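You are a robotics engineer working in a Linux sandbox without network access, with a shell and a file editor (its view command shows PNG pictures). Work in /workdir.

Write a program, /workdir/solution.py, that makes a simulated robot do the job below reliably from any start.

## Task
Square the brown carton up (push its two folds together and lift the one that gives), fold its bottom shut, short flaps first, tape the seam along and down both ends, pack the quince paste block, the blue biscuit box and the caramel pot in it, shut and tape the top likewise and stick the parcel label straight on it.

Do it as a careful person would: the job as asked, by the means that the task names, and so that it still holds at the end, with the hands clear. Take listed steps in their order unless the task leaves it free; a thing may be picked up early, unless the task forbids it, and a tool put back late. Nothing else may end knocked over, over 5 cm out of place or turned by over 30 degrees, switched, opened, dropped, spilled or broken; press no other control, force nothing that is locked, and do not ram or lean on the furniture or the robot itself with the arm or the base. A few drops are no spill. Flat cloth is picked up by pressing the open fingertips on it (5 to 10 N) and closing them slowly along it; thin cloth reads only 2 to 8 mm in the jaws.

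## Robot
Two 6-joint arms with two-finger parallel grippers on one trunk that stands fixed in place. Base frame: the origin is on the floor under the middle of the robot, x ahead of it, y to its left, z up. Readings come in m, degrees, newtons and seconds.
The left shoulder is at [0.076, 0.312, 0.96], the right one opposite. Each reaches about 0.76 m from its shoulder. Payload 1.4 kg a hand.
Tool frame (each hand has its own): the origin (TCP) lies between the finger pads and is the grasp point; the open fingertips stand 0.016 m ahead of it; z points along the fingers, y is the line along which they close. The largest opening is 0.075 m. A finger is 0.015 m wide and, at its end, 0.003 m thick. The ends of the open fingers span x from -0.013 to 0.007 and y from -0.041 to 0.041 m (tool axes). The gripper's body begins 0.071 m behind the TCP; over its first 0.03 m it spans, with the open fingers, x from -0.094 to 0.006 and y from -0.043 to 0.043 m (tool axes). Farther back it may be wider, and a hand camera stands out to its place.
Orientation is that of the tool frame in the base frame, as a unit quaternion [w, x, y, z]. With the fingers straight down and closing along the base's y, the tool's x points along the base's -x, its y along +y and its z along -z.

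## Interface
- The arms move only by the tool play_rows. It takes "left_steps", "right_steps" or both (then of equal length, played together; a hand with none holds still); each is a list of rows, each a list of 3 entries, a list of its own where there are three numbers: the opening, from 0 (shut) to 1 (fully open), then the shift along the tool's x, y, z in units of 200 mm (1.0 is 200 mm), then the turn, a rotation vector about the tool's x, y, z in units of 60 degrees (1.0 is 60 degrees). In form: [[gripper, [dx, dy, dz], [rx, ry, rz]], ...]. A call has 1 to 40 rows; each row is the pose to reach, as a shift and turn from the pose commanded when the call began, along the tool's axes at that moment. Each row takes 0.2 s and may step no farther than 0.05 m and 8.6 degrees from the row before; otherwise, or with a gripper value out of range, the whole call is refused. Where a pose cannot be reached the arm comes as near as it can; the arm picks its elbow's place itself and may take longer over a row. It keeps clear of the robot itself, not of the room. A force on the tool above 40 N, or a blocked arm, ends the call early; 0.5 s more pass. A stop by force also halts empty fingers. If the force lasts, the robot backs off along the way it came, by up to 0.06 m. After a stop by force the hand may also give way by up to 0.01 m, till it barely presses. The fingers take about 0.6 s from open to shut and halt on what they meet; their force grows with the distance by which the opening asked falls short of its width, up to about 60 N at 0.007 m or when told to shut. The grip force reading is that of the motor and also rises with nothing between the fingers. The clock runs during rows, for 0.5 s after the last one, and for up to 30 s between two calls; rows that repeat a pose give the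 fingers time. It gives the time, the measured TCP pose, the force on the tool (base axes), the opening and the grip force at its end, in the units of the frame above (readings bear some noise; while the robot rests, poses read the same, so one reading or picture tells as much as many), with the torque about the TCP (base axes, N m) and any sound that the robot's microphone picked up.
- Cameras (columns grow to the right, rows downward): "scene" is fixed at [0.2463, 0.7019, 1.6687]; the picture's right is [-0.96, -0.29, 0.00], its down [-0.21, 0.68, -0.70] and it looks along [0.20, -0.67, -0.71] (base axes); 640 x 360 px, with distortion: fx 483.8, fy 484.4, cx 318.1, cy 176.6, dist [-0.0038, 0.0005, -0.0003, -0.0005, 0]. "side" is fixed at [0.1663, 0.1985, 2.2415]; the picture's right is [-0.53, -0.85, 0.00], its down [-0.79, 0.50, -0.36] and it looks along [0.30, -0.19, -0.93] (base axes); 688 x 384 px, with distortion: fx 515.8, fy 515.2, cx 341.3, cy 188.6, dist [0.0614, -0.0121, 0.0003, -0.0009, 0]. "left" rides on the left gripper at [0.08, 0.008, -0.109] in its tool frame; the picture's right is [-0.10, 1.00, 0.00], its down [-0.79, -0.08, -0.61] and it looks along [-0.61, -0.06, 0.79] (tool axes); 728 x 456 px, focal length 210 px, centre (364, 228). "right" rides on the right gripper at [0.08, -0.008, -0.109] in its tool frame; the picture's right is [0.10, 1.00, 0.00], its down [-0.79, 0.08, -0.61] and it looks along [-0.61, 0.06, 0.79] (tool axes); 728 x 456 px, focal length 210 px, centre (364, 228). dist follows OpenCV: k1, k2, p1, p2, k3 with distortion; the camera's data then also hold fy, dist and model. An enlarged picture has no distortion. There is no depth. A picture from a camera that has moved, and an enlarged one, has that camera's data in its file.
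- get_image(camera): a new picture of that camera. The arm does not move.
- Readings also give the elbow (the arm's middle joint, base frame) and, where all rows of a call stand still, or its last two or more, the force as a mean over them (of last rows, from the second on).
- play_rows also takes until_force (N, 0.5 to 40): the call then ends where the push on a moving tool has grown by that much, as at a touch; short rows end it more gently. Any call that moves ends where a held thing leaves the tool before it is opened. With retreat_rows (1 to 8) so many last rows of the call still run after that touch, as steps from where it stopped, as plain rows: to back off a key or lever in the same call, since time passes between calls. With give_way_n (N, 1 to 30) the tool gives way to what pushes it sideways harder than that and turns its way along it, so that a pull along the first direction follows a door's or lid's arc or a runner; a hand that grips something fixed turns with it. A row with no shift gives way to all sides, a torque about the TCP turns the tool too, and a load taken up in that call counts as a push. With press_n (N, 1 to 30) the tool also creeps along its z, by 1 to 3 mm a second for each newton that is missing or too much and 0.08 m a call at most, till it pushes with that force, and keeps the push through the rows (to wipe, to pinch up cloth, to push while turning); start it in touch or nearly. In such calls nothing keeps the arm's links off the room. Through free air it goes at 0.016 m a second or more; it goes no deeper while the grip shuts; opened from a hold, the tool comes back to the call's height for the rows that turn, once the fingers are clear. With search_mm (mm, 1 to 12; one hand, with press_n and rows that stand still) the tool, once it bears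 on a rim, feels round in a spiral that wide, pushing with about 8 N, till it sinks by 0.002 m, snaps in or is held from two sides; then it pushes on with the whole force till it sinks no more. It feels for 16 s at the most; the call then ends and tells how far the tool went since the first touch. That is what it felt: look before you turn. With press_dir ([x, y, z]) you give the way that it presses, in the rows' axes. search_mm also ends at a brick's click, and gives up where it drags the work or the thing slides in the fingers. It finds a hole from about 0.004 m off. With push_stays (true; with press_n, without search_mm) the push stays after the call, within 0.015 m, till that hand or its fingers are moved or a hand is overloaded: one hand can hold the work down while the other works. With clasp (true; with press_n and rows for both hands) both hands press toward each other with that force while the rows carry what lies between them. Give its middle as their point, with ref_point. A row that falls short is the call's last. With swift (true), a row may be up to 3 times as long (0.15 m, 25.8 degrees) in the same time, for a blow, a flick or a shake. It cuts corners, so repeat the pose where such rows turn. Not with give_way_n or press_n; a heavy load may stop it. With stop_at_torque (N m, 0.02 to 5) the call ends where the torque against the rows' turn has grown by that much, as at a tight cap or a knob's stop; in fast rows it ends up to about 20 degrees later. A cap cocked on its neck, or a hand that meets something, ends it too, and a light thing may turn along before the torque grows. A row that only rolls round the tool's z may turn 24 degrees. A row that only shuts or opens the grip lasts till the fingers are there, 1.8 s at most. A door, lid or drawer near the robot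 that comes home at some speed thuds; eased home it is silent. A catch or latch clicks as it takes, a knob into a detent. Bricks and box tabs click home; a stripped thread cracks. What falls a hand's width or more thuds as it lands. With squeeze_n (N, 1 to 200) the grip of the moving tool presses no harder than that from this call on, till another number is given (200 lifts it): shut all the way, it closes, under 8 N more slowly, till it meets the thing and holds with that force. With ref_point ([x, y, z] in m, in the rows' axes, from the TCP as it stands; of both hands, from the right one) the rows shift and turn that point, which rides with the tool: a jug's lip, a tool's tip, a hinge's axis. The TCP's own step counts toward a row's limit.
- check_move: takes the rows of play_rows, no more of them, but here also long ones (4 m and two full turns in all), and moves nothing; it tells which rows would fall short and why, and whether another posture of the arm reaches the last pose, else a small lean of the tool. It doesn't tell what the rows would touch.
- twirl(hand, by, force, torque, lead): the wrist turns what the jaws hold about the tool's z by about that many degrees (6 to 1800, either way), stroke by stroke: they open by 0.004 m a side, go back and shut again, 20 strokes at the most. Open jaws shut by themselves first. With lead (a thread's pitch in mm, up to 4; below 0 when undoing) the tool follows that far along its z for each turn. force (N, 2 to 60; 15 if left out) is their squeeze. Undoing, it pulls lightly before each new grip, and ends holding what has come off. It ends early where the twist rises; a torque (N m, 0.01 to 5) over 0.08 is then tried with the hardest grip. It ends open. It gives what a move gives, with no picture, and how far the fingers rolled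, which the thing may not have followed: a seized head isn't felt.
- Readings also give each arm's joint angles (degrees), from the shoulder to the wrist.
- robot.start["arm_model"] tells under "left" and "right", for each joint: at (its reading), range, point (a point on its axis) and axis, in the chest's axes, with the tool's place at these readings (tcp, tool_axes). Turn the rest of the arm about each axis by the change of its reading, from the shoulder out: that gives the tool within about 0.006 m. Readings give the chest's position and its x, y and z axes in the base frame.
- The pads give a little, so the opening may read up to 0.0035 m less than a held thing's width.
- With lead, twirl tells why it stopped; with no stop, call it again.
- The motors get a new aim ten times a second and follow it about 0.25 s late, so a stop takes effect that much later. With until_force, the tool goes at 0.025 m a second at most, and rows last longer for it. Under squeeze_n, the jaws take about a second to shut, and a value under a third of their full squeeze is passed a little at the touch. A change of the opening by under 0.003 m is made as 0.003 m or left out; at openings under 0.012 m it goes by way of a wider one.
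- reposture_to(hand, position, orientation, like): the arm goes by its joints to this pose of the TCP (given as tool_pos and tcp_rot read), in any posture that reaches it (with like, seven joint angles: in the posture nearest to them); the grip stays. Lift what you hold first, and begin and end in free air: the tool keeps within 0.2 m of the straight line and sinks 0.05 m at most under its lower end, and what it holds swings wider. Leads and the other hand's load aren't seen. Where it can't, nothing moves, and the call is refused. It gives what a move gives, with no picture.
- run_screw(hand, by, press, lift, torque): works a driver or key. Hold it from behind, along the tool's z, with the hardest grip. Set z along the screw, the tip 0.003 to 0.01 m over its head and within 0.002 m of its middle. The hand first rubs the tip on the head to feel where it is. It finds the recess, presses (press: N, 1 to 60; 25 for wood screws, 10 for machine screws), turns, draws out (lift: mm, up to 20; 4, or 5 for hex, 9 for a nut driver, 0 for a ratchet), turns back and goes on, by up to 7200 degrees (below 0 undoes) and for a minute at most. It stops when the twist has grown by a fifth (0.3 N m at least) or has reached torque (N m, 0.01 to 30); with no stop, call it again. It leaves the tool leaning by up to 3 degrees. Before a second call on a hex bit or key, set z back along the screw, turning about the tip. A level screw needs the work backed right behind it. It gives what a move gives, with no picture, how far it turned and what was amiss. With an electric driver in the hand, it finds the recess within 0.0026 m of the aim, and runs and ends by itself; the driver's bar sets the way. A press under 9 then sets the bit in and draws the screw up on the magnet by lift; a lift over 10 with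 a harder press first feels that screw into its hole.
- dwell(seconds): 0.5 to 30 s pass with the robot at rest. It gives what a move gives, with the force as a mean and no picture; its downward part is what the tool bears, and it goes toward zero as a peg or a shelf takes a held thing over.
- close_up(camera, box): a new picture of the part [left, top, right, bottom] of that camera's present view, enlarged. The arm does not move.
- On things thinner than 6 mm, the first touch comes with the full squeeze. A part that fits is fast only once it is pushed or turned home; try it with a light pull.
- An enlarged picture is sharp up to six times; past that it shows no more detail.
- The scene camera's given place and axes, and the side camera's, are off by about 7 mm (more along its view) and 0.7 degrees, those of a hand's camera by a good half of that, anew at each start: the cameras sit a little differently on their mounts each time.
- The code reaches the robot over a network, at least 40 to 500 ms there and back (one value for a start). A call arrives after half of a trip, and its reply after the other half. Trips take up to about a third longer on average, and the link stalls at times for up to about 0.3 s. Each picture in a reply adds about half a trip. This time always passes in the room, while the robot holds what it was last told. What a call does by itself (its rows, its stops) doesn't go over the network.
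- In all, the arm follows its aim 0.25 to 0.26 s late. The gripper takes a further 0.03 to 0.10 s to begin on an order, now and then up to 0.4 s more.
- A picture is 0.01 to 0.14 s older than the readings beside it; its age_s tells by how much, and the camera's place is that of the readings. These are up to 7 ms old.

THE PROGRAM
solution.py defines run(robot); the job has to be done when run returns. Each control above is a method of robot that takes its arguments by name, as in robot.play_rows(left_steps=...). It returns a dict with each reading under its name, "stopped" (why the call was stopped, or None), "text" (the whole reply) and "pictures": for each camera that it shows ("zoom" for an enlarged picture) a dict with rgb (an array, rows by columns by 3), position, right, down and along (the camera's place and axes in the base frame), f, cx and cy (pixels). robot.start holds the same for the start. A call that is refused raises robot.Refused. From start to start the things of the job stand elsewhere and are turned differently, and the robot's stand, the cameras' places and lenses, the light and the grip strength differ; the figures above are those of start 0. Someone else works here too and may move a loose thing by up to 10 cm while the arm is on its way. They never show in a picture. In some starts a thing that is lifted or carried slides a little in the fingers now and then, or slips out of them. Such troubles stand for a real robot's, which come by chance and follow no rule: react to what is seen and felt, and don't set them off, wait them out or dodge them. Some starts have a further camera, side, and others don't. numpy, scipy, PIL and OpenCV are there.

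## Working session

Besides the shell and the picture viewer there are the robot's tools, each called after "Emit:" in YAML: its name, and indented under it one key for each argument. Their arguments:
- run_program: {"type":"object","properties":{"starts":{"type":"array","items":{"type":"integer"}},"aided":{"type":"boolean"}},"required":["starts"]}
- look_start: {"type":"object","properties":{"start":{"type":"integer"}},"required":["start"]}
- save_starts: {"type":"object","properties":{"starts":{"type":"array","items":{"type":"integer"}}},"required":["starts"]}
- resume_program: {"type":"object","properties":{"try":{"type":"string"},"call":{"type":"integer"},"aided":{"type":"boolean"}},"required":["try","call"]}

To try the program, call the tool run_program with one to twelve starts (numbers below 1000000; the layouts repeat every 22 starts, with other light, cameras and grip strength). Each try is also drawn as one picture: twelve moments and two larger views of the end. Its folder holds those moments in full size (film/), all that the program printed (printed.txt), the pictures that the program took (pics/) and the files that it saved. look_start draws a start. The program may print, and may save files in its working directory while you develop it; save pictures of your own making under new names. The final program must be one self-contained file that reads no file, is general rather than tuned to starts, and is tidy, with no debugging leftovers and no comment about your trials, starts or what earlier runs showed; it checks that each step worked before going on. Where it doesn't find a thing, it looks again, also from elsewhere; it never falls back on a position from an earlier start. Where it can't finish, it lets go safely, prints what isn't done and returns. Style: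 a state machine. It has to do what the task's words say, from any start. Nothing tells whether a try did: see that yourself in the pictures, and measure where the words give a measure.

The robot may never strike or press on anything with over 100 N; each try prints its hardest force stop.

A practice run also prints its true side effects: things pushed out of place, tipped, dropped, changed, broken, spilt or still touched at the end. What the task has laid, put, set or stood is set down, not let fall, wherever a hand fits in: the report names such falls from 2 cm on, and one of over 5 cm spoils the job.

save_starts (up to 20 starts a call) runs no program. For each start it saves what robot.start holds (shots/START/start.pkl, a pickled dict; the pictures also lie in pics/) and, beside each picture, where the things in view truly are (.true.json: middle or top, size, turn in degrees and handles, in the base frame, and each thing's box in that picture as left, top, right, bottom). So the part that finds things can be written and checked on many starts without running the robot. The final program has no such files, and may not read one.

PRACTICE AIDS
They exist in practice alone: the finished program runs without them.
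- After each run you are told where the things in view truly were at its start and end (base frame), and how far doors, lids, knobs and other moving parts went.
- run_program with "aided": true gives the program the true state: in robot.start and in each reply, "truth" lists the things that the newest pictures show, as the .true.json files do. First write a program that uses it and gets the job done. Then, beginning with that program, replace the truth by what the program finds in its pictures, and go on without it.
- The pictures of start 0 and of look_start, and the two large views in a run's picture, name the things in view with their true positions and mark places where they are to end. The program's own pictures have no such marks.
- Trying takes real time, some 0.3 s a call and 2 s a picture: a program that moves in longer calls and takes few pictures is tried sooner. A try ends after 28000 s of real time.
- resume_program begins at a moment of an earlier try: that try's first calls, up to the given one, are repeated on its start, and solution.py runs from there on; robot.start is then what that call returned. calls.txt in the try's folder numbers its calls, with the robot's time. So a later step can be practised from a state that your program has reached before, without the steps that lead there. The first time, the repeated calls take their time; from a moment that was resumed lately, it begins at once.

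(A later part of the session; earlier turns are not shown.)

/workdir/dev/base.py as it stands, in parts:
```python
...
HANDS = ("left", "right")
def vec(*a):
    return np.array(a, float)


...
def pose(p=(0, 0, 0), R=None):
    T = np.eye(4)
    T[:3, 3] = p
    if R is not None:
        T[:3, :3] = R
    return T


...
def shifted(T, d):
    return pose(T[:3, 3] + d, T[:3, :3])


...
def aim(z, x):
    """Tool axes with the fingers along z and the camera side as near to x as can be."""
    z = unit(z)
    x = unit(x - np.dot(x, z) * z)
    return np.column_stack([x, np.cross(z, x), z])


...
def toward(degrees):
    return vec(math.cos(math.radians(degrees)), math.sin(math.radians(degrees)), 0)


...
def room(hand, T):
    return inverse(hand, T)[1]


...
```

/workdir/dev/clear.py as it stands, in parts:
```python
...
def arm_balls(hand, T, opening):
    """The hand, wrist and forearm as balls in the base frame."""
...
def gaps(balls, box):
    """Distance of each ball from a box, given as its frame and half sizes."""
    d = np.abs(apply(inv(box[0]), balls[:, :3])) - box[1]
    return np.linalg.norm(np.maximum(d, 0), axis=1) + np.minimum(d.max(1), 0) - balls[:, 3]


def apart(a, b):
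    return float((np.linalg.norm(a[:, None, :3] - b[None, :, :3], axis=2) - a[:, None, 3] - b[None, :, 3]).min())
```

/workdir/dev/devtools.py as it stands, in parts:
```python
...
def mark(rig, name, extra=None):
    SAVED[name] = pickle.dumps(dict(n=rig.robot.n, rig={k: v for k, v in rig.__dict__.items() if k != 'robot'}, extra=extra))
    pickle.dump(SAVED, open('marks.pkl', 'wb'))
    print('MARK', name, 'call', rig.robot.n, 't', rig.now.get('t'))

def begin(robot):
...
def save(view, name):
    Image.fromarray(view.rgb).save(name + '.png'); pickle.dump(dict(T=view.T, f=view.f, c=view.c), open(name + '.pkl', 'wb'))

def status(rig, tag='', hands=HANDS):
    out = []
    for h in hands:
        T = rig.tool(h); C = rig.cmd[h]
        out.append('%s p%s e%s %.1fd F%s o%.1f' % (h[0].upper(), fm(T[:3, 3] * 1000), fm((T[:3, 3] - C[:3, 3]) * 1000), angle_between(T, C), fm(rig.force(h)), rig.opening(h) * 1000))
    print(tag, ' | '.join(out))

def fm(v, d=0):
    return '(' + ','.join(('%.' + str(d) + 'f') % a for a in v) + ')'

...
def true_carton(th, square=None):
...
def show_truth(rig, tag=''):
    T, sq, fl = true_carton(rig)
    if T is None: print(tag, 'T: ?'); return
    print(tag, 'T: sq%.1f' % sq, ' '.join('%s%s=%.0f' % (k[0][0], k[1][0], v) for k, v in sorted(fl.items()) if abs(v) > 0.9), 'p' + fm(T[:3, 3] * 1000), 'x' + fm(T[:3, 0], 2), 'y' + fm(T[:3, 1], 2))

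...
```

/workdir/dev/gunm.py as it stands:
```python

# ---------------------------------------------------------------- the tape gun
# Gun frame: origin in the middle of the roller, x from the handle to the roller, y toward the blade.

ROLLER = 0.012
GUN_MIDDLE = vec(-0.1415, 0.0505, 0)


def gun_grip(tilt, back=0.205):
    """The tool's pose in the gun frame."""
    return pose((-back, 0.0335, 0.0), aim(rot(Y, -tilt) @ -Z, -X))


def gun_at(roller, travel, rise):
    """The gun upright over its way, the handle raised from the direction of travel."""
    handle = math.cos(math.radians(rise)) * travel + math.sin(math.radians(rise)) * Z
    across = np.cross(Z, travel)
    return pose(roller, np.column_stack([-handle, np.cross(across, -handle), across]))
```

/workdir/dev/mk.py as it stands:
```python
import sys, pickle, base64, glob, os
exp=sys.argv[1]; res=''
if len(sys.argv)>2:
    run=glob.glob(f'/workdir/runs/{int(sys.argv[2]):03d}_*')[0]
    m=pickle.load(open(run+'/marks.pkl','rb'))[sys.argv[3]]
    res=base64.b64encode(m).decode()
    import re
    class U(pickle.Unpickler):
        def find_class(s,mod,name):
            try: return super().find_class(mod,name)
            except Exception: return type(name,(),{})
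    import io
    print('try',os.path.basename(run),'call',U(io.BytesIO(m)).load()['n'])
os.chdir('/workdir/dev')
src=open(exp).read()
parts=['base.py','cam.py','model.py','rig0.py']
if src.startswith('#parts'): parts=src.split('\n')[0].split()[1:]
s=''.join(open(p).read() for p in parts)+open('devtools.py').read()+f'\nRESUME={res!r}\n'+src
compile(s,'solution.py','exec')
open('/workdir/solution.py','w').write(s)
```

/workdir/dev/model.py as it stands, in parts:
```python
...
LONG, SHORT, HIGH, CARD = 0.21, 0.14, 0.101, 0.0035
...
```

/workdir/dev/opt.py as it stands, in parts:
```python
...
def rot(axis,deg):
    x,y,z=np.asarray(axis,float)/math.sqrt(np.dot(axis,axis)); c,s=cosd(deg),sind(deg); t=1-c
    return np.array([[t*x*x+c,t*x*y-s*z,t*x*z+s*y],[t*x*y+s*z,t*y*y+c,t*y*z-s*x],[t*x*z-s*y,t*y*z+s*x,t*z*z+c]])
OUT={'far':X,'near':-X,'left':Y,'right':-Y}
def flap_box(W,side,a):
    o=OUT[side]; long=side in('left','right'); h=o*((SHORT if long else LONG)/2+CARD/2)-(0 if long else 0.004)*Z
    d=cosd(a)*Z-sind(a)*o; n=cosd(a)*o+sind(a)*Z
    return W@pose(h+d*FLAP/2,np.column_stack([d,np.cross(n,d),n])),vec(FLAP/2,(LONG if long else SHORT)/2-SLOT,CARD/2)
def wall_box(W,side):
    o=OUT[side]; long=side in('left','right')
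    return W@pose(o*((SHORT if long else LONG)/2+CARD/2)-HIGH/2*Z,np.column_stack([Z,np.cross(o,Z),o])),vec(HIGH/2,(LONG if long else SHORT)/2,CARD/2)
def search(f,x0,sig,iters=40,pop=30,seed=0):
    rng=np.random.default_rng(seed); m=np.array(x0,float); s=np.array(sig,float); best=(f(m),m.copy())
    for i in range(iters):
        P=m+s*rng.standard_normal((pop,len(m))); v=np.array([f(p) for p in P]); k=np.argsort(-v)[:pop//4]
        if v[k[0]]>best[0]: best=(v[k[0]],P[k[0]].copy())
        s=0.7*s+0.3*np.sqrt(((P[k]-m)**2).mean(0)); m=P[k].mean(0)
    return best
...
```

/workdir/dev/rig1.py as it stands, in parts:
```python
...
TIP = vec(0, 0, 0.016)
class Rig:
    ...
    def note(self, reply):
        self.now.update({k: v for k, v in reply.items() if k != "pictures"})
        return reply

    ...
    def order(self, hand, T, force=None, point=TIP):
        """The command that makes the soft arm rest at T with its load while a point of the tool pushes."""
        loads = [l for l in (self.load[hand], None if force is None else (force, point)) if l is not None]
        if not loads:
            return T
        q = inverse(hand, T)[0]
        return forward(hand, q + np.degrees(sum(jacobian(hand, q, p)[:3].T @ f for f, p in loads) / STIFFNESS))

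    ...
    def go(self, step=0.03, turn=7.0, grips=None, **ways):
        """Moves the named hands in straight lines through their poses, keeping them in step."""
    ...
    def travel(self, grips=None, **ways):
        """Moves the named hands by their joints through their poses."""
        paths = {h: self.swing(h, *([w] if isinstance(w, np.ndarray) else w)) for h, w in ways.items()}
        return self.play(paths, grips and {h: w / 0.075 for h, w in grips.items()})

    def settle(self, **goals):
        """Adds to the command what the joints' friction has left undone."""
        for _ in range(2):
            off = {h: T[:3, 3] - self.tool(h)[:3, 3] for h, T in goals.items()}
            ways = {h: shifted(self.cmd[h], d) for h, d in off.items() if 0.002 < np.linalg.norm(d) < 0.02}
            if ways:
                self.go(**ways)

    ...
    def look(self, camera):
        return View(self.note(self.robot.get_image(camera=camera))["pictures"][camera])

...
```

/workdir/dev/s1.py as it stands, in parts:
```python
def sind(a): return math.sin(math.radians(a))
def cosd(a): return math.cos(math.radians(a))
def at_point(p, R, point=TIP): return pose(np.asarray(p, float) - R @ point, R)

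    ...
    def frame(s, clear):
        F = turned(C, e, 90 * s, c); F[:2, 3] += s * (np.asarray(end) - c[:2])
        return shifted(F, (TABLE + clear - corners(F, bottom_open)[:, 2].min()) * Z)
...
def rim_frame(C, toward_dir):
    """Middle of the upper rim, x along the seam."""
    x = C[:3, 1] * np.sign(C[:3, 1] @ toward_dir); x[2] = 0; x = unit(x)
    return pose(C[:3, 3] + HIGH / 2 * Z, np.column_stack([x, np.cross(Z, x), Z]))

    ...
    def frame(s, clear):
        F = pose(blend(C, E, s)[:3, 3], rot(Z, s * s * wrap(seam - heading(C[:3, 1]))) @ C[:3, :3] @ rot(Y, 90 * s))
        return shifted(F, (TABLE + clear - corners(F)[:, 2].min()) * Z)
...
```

```bash
cd /workdir; cat > dev/s2.py <<'E'

def lean_axes(along, across, spin):
    return aim(vec(math.tan(math.radians(along)), math.tan(math.radians(across)), -1), toward(spin))

def on_flap(out, reach, a, rho, off=0.0):
    """A point over an upper flap's outer face, and that face's normal, in the rim frame."""
    normal = cosd(a) * out + sind(a) * Z
    hinge = out * (reach / 2 + CARD / 2) - (0.004 if reach == LONG else 0) * Z
    return hinge + rho * (cosd(a) * Z - sind(a) * out) + (0.004 + off) * normal, normal

def fold_short(rig, W, top=125, hold=10):
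    def at(h, a, off=0.0, force=0.0):
        if h == 'left': R = lean_axes(29, -27, 101); out = -X; y = 0.008; pt = TIP
        else: R = lean_axes(20 - 14 * a / 128, 7, -112); out = X; y = -0.03; pt = vec(0, 0.021 * np.sign(R[0, 1]), 0.016)
        p, n = on_flap(out, LONG, a, np.interp(a, (40, 128), (0.05, 0.042)), off)
        return rig.order(h, W @ at_point(p + y * Y, R, pt), -force * W[:3, :3] @ n, pt)
    A = {h: at(h, 0, 0.012) for h in HANDS}
    rig.travel(grips={'left': 0, 'right': 0.04}, **{h: shifted(T, 0.07 * Z) for h, T in A.items()})
    rig.go(step=0.015, **A); rig.settle(**A); status(rig, 'at'); show_truth(rig)
    for part in (np.linspace(0, 45, 4), np.linspace(60, 90, 3), np.linspace(100, top, 3)):
        rig.go(step=0.008, **{h: [at(h, a, 0, min(a / 50, 1) * 2.5) for a in part] for h in HANDS}); status(rig, str(part[-1])); rig.look('side'); show_truth(rig)
    save(rig.look('left'), 'short_l'); save(rig.look('right'), 'short_r')
    rig.note(rig.robot.dwell(seconds=hold))
    rig.go(step=0.01, **{h: [at(h, a) for a in np.linspace(top - 10, 70, 5)] + [shifted(at(h, 70), 0.07 * Z)] for h in HANDS}); rig.look('side'); show_truth(rig, 'free')
    rig.note(rig.robot.dwell(seconds=10)); show_truth(rig, 'later')
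E
cat > dev/e12.py <<'E'
#parts base.py cam.py model.py gunm.py rig1.py s1.py s2.py
def run(robot):
    rig,_=begin(robot)
    rig.look('side'); C,sq,_=true_carton(rig)
    fold_short(rig,rim_frame(C,X)); mark(rig,'short')
E
python3 dev/mk.py e12.py 20 turned
```

```text
try 020_start13 call 35
```

Emit:
resume_program:
  try: "020_start13"
  call: 35
  aided: true

```text
start 13: the program ran to its end; ended at 133 s after 15 calls; force stops 0; side effects: gal carton right is still touched; gal carton left bottom is still touched; gal carton right bottom is still touched; picture: runs/021_start13/film.png
truly, at the start (base frame, m): brown carton middle [0.475, -0.08, 0.742], turned -90.0 degrees; quince paste block middle [0.361, 0.182, 0.758], turned -178.0 degrees; brown carton inside top [0.43, -0.08, 0.813], turned -90.0 degrees; blue biscuit box middle [0.61, 0.275, 0.761], turned -114.0 degrees; caramel pot middle [0.45, 0.358, 0.764], turned 125.0 degrees; parcel label middle [0.665, 0.11, 0.815], turned -90.0 degrees; brown carton front bottom flap middle [0.389, -0.08, 0.742], turned to 0.0 degrees (shut 90.0, open 0.0); brown carton left bottom flap middle [0.393, -0.045, 0.748], turned to 0.0 degrees (shut 90.0, open 0.0); brown carton back bottom flap middle [0.389, -0.22, 0.751], turned to 0.0 degrees (shut 90.0, open 0.0); brown carton right bottom flap middle [0.393, -0.255, 0.744], turned to -0.0 degrees (shut 90.0, open 0.0); brown carton left wall middle [0.475, -0.045, 0.748], turned to 2.0 degrees (shut 90.0, open 0.0); brown carton back wall middle [0.475, -0.22, 0.751], turned to 178.0 degrees (shut 90.0, open 0.0); brown carton right wall middle [0.475, -0.255, 0.744], turned to 2.0 degrees (shut 90.0, open 0.0); brown carton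 left top flap middle [0.557, -0.045, 0.748], turned to 0.0 degrees (shut 90.0, open 0.0); brown carton front top flap middle [0.561, -0.08, 0.742], turned to 0.0 degrees (shut 90.0, open 0.0); brown carton back top flap middle [0.561, -0.22, 0.751], turned to 0.0 degrees (shut 90.0, open 0.0)
truly, at the end (base frame, m): brown carton middle [0.505, -0.156, 0.951], turned 176.0 degrees; quince paste block middle [0.361, 0.182, 0.758], turned -178.0 degrees; blue biscuit box middle [0.61, 0.275, 0.761], turned -114.0 degrees; caramel pot middle [0.45, 0.358, 0.764], turned 125.0 degrees; parcel label middle [0.665, 0.11, 0.815], turned -90.0 degrees; brown carton right bottom flap middle [0.351, -0.202, 1.024], turned to 6.2 degrees (shut 90.0, open 0.0); brown carton left bottom flap middle [0.556, -0.215, 1.038], turned to 7.7 degrees (shut 90.0, open 0.0); brown carton right wall middle [0.354, -0.202, 0.942], turned to 54.6 degrees (shut 90.0, open 0.0); brown carton left wall middle [0.565, -0.221, 0.957], turned to 54.6 degrees (shut 90.0, open 0.0); brown carton front bottom flap middle [0.499, -0.151, 1.037], turned to -2.3 degrees (shut 90.0, open 0.0); brown carton back bottom flap middle [0.409, -0.265, 1.035], turned to -1.4 degrees (shut 90.0, open 0.0); brown carton back wall middle [0.415, -0.267, 0.949], turned to 125.4 degrees (shut 90.0, open 0.0); brown carton right top flap middle [0.359, -0.205, 0.86], turned to -0.0 degrees (shut 90.0, open 0.0); brown carton left top flap middle [0.571, -0.224, 0.875], turned to -0.0 degrees (shut 90.0, open 0.0); brown carton front top flap middle [0.51, -0.158, 0.864], turned to -0.6 degrees (shut 90.0, open 0.0); brown carton back top flap middle [0.42, -0.27, 0.862], turned to 0.9 degrees (shut 90.0, open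 0.0)
truly, parts that move: brown carton front bottom flap turns from 90 (shut) to 0 (open) degrees: 0 at the start, -3.5 to 0.6 on the way, -2.3 at the end; brown carton left bottom flap turns from 90 (shut) to 0 (open) degrees: 0 at the start, 0 to 15 on the way, 7.7 at the end; brown carton back bottom flap turns from 90 (shut) to 0 (open) degrees: 0 at the start, -13.2 to 0 on the way, -1.4 at the end; brown carton right bottom flap turns from 90 (shut) to 0 (open) degrees: -0 at the start, -0 to 11.7 on the way, 6.2 at the end; brown carton left wall turns from 90 (shut) to 0 (open) degrees: 2 at the start, 2 to 135 on the way, 54.6 at the end; brown carton back wall turns from 90 (shut) to 0 (open) degrees: 178 at the start, 45 to 178 on the way, 125.4 at the end; brown carton right wall turns from 90 (shut) to 0 (open) degrees: 2 at the start, 2 to 135 on the way, 54.6 at the end; brown carton left top flap turns from 90 (shut) to 0 (open) degrees: 0 at the start, 0 to 0 on the way, -0 at the end
   [call 37 play_rows] left hand out of reach, approached as far as the arm can: row 15 (row 15: the arm would meet the other arm; short by 0.011 m and 2.0 degrees)
   [call 38 play_rows] left hand out of reach, approached as far as the arm can: row 1 (row 1: the arm would meet the other arm; short by 0.008 m and 0.0 degrees) | right hand out of reach, approached as far as the arm can: row 1 (row 1: the arm would meet the other arm; short by 0.
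at L p(352,-150,1032) e(0,0,0) 0.0d F(2,-2,2) o0.0 | R p(551,-248,1024) e(0,0,0) 0.0d F(-6,-1,-2) o40.2
 T: sq88.9 bb=-1 ft=1 p(460,-202,861) x(-0.00,-0.00,-1.00) y(0.98,-0.19,0.00)
   [call 39 play_rows] the right forearm leant on something, up to 8 N
45.0 L p(370,-160,956) e(-24,1,4) 3.1d F(-5,1,2) o0.0 | R p(521,-236,966) e(26,-4,18) 7.6d F(8,-0,4) o40.3
 T: sq75.6 bb=-1 fb=-1 lb=15 rb=12 p(475,-211,861) x(0.00,-0.00,-1.00) y(0.98,-0.20,0.00)
90.0 L p(373,-158,914) e(-21,2,8) 3.0d F(-1,-2,6) o0.0 | R p(525,-237,943) e(34,-6,26) 9.8d F(-1,-3,2) o40.5
 T: sq61.1 bb=-1 fb=-4 lb=12 rb=2 p(496,-224,861) x(-0.00,0.00,-1.00) y(0.99,-0.15,-0.00)
125.0 L p(374,-164,911) e(-4,-6,31) 3.3d F(-1,1,9) o0.0 | R p(533,-237,924) e(21,-3,27) 7.0d F(-5,-3,3) o40.3
 T: sq57.6 bb=-1 fb=-2 lb=8 rb=2 p(502,-227,861) x(-0.00,0.00,-1.00) y(0.99,-0.10,-0.00)
free T: sq54.6 bb=-1 fb=-2 lb=8 rb=6 p(499,-227,953) x(0.07,-0.04,-1.00) y(0.99,-0.08,0.07)
later T: sq54.6 bb=-1 fb=-2 lb=8 rb=6 p(499,-227,953) x(0.07,-0.04,-1.00) y(0.99,-0.08,0.07)
MARK short call 50 t 132.8
```

View /workdir/runs/021_start13/film.png

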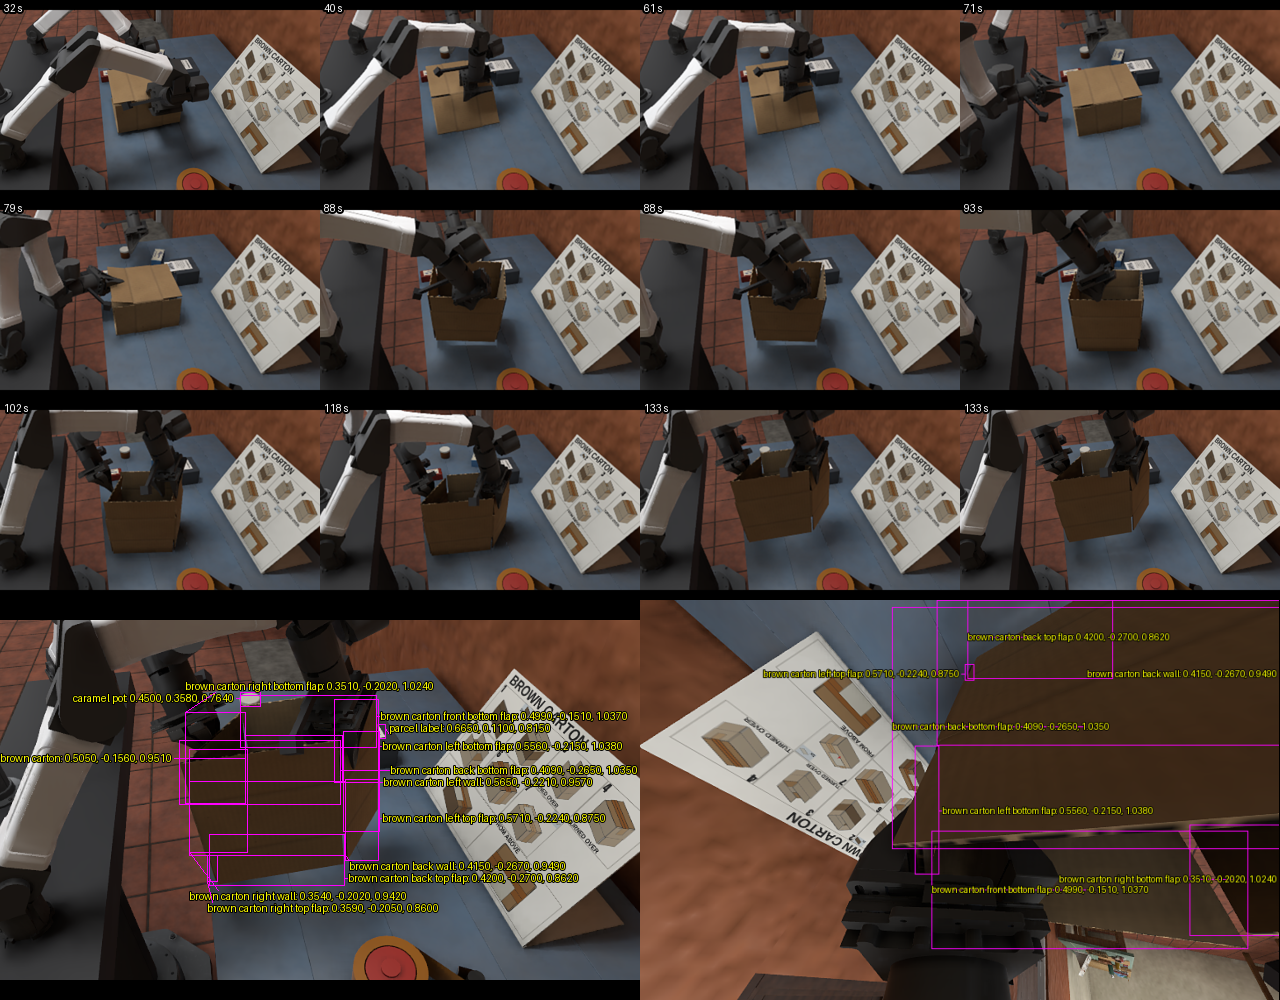

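```bash
cd /workdir
cat > /tmp/a.py <<'E'
exec(open('/workdir/dev/opt.py').read())
def ev(x,Ws,verbose=False):
    worst=1e9
    for W in Ws:
      for a in (0,50,100,125):
        B={}; sc=[]
        for h,side,p in (('left','far',x[:4]),('right','near',x[4:])):
            o=OUT[side]; R=lean_axes(p[0]+p[3]*a/125,p[1],p[2]); rho=np.interp(a,(40,125),(0.05,0.042))
            q=o*(LONG/2+CARD/2)-0.004*Z+rho*(cosd(a)*Z-sind(a)*o)+0.005*(cosd(a)*o+sind(a)*Z)
            T=W@at_point(q,R); b=B[h]=arm_balls(h,T,0.0)
            g=min(gaps(b,flap_box(W,s,0)).min() for s in('left','right')); g2=gaps(b,wall_box(W,side)).min(); g3=gaps(b[b[:,3]>0.008],flap_box(W,side,a)).min()
            sc+=[room(h,T),g*1000,g2*1000+5,g3*1000+5]
        sc.append(apart(B['left'],B['right'])*1000-40)
        if verbose: print(a,fm(sc))
        worst=min(worst,min(sc))
    return worst
for hd in (70,90):
    Ws=[pose((0.44,-0.08,0.9125),rot(Z,hd))]
    v,x=search(lambda x:ev(x,Ws),[-28,-15,90,5, 28,-15,90,-5],[8,8,20,8]*2,25,24); print(hd,round(v),fm(x)); ev(x,Ws,True)
    for t in (15,30,45):
        R=lean_axes(t,0,180); print(t,[round(room('right',pose(p,rot(Z,h))@pose((0,-0.072,0.035),R))) for p,h in (((0.44,-0.08,0.9125),hd),((0.45,-0.14,0.9125),30),((0.46,-0.2,0.9125),-12),((0.44,-0.08,0.845),hd),((0.46,-0.2,0.845),-12))])
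E
time python3 /tmp/a.py
```

```text
70 16 (-26,-20,106,19,22,-19,74,-15)
0 (25,52,50,52,45,51,50,51,175)
50 (27,35,47,65,43,36,47,64,79)
100 (32,21,33,62,45,20,34,63,33)
125 (34,16,21,47,47,16,22,48,35)
15 [4, 24, 30, 23, 44]
30 [29, 47, 50, 43, 59]
45 [49, 64, 53, 53, 43]
90 16 (-21,-20,89,20,24,-23,103,0)
0 (39,48,50,50,41,51,49,49,167)
50 (32,38,47,62,46,39,46,65,74)
100 (29,23,40,66,55,22,31,54,37)
125 (29,16,30,52,59,18,16,37,43)
15 [-48, 24, 30, 13, 44]
30 [10, 47, 50, 27, 59]
45 [24, 64, 53, 39, 43]
real	0m4.780s
user	0m4.664s
sys	0m0.105s
```

```bash
cd /workdir && ls
```

```text
dev
mont.py
pics
runs
shots
solution.py
start0
```

```bash
cd /workdir/dev && ls -la && cat mk.py base.py cam.py model.py gunm.py
```

```text
total 132
drwxr-xr-x 2 agent agent 4096 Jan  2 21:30 .
drwxr-xr-x 7 agent agent 4096 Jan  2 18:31 ..
-rw-r--r-- 1 agent agent 4774 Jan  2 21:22 base.py
-rw-r--r-- 1 agent agent 1247 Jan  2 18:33 cam.py
-rw-r--r-- 1 agent agent 1697 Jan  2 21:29 clear.py
-rw-r--r-- 1 agent agent 5866 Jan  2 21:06 devtools.py
-rw-r--r-- 1 agent agent  972 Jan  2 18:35 e1.py
-rw-r--r-- 1 agent agent  314 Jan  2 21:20 e10.py
-rw-r--r-- 1 agent agent  217 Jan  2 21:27 e11.py
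-rw-r--r-- 1 agent agent  198 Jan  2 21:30 e12.py
-rw-r--r-- 1 agent agent 1805 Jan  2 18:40 e2.py
-rw-r--r-- 1 agent agent  579 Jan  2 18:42 e3.py
-rw-r--r-- 1 agent agent 1014 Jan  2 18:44 e4.py
-rw-r--r-- 1 agent agent 2293 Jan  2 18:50 e5.py
-rw-r--r-- 1 agent agent 1348 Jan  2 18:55 e6.py
-rw-r--r-- 1 agent agent 1909 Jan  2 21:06 e7.py
-rw-r--r-- 1 agent agent 1196 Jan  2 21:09 e8.py
-rw-r--r-- 1 agent agent 2066 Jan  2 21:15 e9.py
-rw-r--r-- 1 agent agent  711 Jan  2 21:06 gunm.py
-rw-r--r-- 1 agent agent  847 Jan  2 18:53 mk.py
-rw-r--r-- 1 agent agent 1490 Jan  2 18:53 model.py
-rw-r--r-- 1 agent agent 2189 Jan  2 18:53 off.py
-rw-r--r-- 1 agent agent 1887 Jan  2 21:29 opt.py
-rw-r--r-- 1 agent agent 4052 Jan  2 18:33 rig0.py
-rw-r--r-- 1 agent agent 5951 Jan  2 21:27 rig1.py
-rw-r--r-- 1 agent agent 9208 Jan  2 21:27 s1.py
-rw-r--r-- 1 agent agent 1773 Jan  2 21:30 s2.py
-rw-r--r-- 1 agent agent  602 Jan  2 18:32 test_kin.py
import sys, pickle, base64, glob, os
exp=sys.argv[1]; res=''
if len(sys.argv)>2:
    run=glob.glob(f'/workdir/runs/{int(sys.argv[2]):03d}_*')[0]
    m=pickle.load(open(run+'/marks.pkl','rb'))[sys.argv[3]]
    res=base64.b64encode(m).decode()
    import re
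    class U(pickle.Unpickler):
        def find_class(s,mod,name):
            try: return super().find_class(mod,name)
            except Exception: return type(name,(),{})
    import io
    print('try',os.path.basename(run),'call',U(io.BytesIO(m)).load()['n'])
os.chdir('/workdir/dev')
src=open(exp).read()
parts=['base.py','cam.py','model.py','rig0.py']
if src.startswith('#parts'): parts=src.split('\n')[0].split()[1:]
s=''.join(open(p).read() for p in parts)+open('devtools.py').read()+f'\nRESUME={res!r}\n'+src
compile(s,'solution.py','exec')
open('/workdir/solution.py','w').write(s)
import math
import re

import cv2
import numpy as np
from scipy.optimize import least_squares
from scipy.spatial.transform import Rotation

# ---------------------------------------------------------------- geometry

X, Y, Z = np.eye(3)
HANDS = ("left", "right")


def vec(*a):
    return np.array(a, float)


def unit(v):
    v = np.asarray(v, float)
    return v / np.linalg.norm(v)


def rot(axis, degrees):
    return Rotation.from_rotvec(unit(axis) * math.radians(degrees)).as_matrix()


def rotvec(R):
    return Rotation.from_matrix(R).as_rotvec()


def angle_between(A, B):
    return math.degrees(np.linalg.norm(rotvec(A[:3, :3].T @ B[:3, :3])))


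def pose(p=(0, 0, 0), R=None):
    T = np.eye(4)
    T[:3, 3] = p
    if R is not None:
        T[:3, :3] = R
    return T


def inv(T):
    return pose(-T[:3, :3].T @ T[:3, 3], T[:3, :3].T)


def apply(T, p):
    return np.asarray(p, float) @ T[:3, :3].T + T[:3, 3]


def shifted(T, d):
    return pose(T[:3, 3] + d, T[:3, :3])


def turned(T, axis, degrees, about):
    R = rot(axis, degrees)
    return pose(about + R @ (T[:3, 3] - about), R @ T[:3, :3])


def blend(A, B, s):
    R = A[:3, :3] @ Rotation.from_rotvec(s * rotvec(A[:3, :3].T @ B[:3, :3])).as_matrix()
    return pose(A[:3, 3] + s * (B[:3, 3] - A[:3, 3]), R)


def aim(z, x):
    """Tool axes with the fingers along z and the camera side as near to x as can be."""
    z = unit(z)
    x = unit(x - np.dot(x, z) * z)
    return np.column_stack([x, np.cross(z, x), z])


def wrap(a, period=360.0):
    return (a + period / 2) % period - period / 2


def heading(v):
    return math.degrees(math.atan2(v[1], v[0]))


def toward(degrees):
    return vec(math.cos(math.radians(degrees)), math.sin(math.radians(degrees)), 0)


# ---------------------------------------------------------------- arm kinematics

LIMITS = np.array([[-148, 173], [-88, 118], [2, 175], [-88, 88], [2, 178], [-118, 118]], float)
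UPPER_ARM = 0.264
FOREARM = (0.245, 0.06)
WRIST_LINK = 0.074
WRIST_IN_TOOL = vec(-0.044, 0, -0.1663)
TOOL_AT_ZERO = np.column_stack([-Z, Y, X])


def side_of(hand):
    return 1 if hand == "left" else -1


def arm_base(hand):
    return vec(0.06, 0.3 * side_of(hand), 0.96)


def arm_points(hand, q):
    """Shoulder, elbow, wrist joint, wrist centre and tool pose at joint angles q."""
    s = side_of(hand)
    R = rot(Z, -s * q[0])
    shoulder = arm_base(hand) + R @ vec(0.02, 0, 0)
    R = R @ rot(Y, q[1])
    elbow = shoulder + R @ vec(0, 0, UPPER_ARM)
    R = R @ rot(Y, q[2] - 90)
    joint = elbow + R @ vec(FOREARM[0], 0, FOREARM[1])
    R = R @ rot(Y, q[3])
    wrist = joint + R @ vec(WRIST_LINK, 0, 0)
    R = R @ rot(Z, s * (q[4] - 90)) @ rot(X, -s * q[5]) @ TOOL_AT_ZERO
    return shoulder, elbow, joint, wrist, pose(wrist - R @ WRIST_IN_TOOL, R)


def forward(hand, q):
    return arm_points(hand, q)[4]


def inverse(hand, T):
    """Joint angles for a tool pose, and the room in degrees left to the nearest limit."""
    s = side_of(hand)
    w = apply(T, WRIST_IN_TOOL) - arm_base(hand)
    yaw = math.atan2(w[1], w[0])
    c, n = math.cos(yaw), math.sin(yaw)
    M = np.array([[c, n, 0], [-n, c, 0], [0, 0, 1]]) @ T[:3, :3] @ TOOL_AT_ZERO.T
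    pitch = math.atan2(-M[2, 0], M[0, 0])
    swing = math.asin(max(-1.0, min(1.0, M[1, 0])))
    roll = math.atan2(-M[1, 2], M[1, 1])
    r = math.hypot(w[0], w[1]) - 0.02 - WRIST_LINK * math.cos(pitch)
    h = w[2] + WRIST_LINK * math.sin(pitch)
    fore, d = math.hypot(*FOREARM), math.hypot(r, h)
    bend = (d * d - UPPER_ARM ** 2 - fore ** 2) / (2 * UPPER_ARM * fore)
    over = max(0.0, bend - 0.97) * 300
    bend = math.acos(max(-1.0, min(1.0, bend)))
    q2 = math.atan2(r, h) - math.atan2(fore * math.sin(bend), UPPER_ARM + fore * math.cos(bend))
    q3 = bend + math.atan2(FOREARM[1], FOREARM[0])
    q = np.degrees([-s * yaw, q2, q3, pitch - q2 - q3 + math.pi / 2, s * swing + math.pi / 2, -s * roll])
    q[3] = wrap(q[3])
    room = float(np.min(np.minimum(q - LIMITS[:, 0], LIMITS[:, 1] - q)))
    return q, min(room, q[2] - 25 - over)


def room(hand, T):
    return inverse(hand, T)[1]


def jacobian(hand, q, point):
    """Speed and spin of a point of the tool (tool frame) for each joint, per radian."""
    T = forward(hand, q)
    J = np.zeros((6, 6))
    for i in range(6):
        S = forward(hand, q + 0.01 * np.eye(6)[i])
        J[:, i] = np.r_[apply(S, point) - apply(T, point), rotvec(S[:3, :3] @ T[:3, :3].T)] / math.radians(0.01)
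    return J


STIFFNESS = vec(80, 80, 80, 10, 10, 10)


def pushing(hand, T, force, point=(0, 0, 0.016)):
    """The command that makes the soft arm rest at T while its point pushes with this force."""
    q = inverse(hand, T)[0]
    return forward(hand, q + np.degrees(jacobian(hand, q, point)[:3].T @ force / STIFFNESS))

# ---------------------------------------------------------------- pictures


class View:
    """A picture with its camera's place; maps between pixels and the base frame."""

    def __init__(self, picture):
        self.rgb = np.ascontiguousarray(picture["rgb"])
        axes = np.column_stack([picture["right"], picture["down"], picture["along"]])
        self.T = pose(picture["position"], Rotation.from_matrix(axes).as_matrix())
        self.f = vec(picture["f"], picture.get("fy", picture["f"]))
        self.c = vec(picture["cx"], picture["cy"]) - 0.5
        dist = picture.get("dist")
        if dist is not None:
            K = np.array([[self.f[0], 0, self.c[0]], [0, self.f[1], self.c[1]], [0, 0, 1]])
            self.rgb = cv2.undistort(self.rgb, K, np.asarray(dist, float))

    def project(self, p, T=None):
        q = apply(inv(self.T if T is None else T), p)
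        return q[..., :2] / np.maximum(q[..., 2:], 1e-3) * self.f + self.c

    def ray(self, uv):
        n = (np.asarray(uv, float) - self.c) / self.f
        return np.concatenate([n, np.ones(n.shape[:-1] + (1,))], -1) @ self.T[:3, :3].T

    def on_level(self, uv, z):
        d = self.ray(uv)
        return self.T[:3, 3] + d * ((z - self.T[2, 3]) / d[..., 2:])

# ---------------------------------------------------------------- the carton
# Carton frame: origin in the middle of the squared tube, x from bottom to top, y from the right
# wall to the left one, z from the front wall (which lies on the table at first) to the back one.

TABLE = 0.74
LONG, SHORT, HIGH, CARD = 0.21, 0.14, 0.101, 0.0035
FLAP, SLOT = 0.071, 0.004
WALLS = ("front", "left", "back", "right")
FLAPS = [(wall, end) for end in ("bottom", "top") for wall in WALLS]


def wall_frame(wall, square=90.0):
    """Middle of a wall's inner face, its direction round the tube, its outward normal and its length."""
    a = math.radians(square)
    up = vec(0, -math.cos(a), math.sin(a))
    foot = vec(0, 0, -SHORT / 2)
    if wall in ("front", "back"):
        return (foot, Y, -Z, LONG) if wall == "front" else (foot + SHORT * up, Y, Z, LONG)
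    s = 1 if wall == "left" else -1
    return foot + s * LONG / 2 * Y + SHORT / 2 * up, up, s * vec(0, math.sin(a), math.cos(a)), SHORT


def flap_frame(wall, end, angle, square=90.0):
    """Middle of a flap's hinge, the hinge's direction, the way to its edge, its outer normal and its width."""
    middle, along, out, length = wall_frame(wall, square)
    axis = X if end == "top" else -X
    hinge = middle + out * CARD / 2 + axis * (HIGH / 2 - (0 if length == LONG else 0.004))
    c, s = math.cos(math.radians(angle)), math.sin(math.radians(angle))
    return hinge, along, c * axis - s * out, c * out + s * axis, length - 2 * SLOT

# ---------------------------------------------------------------- the tape gun
# Gun frame: origin in the middle of the roller, x from the handle to the roller, y toward the blade.

ROLLER = 0.012
GUN_MIDDLE = vec(-0.1415, 0.0505, 0)


def gun_grip(tilt, back=0.205):
    """The tool's pose in the gun frame."""
    return pose((-back, 0.0335, 0.0), aim(rot(Y, -tilt) @ -Z, -X))


def gun_at(roller, travel, rise):
    """The gun upright over its way, the handle raised from the direction of travel."""
    handle = math.cos(math.radians(rise)) * travel + math.sin(math.radians(rise)) * Z
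    across = np.cross(Z, travel)
    return pose(roller, np.column_stack([-handle, np.cross(across, -handle), across]))
```

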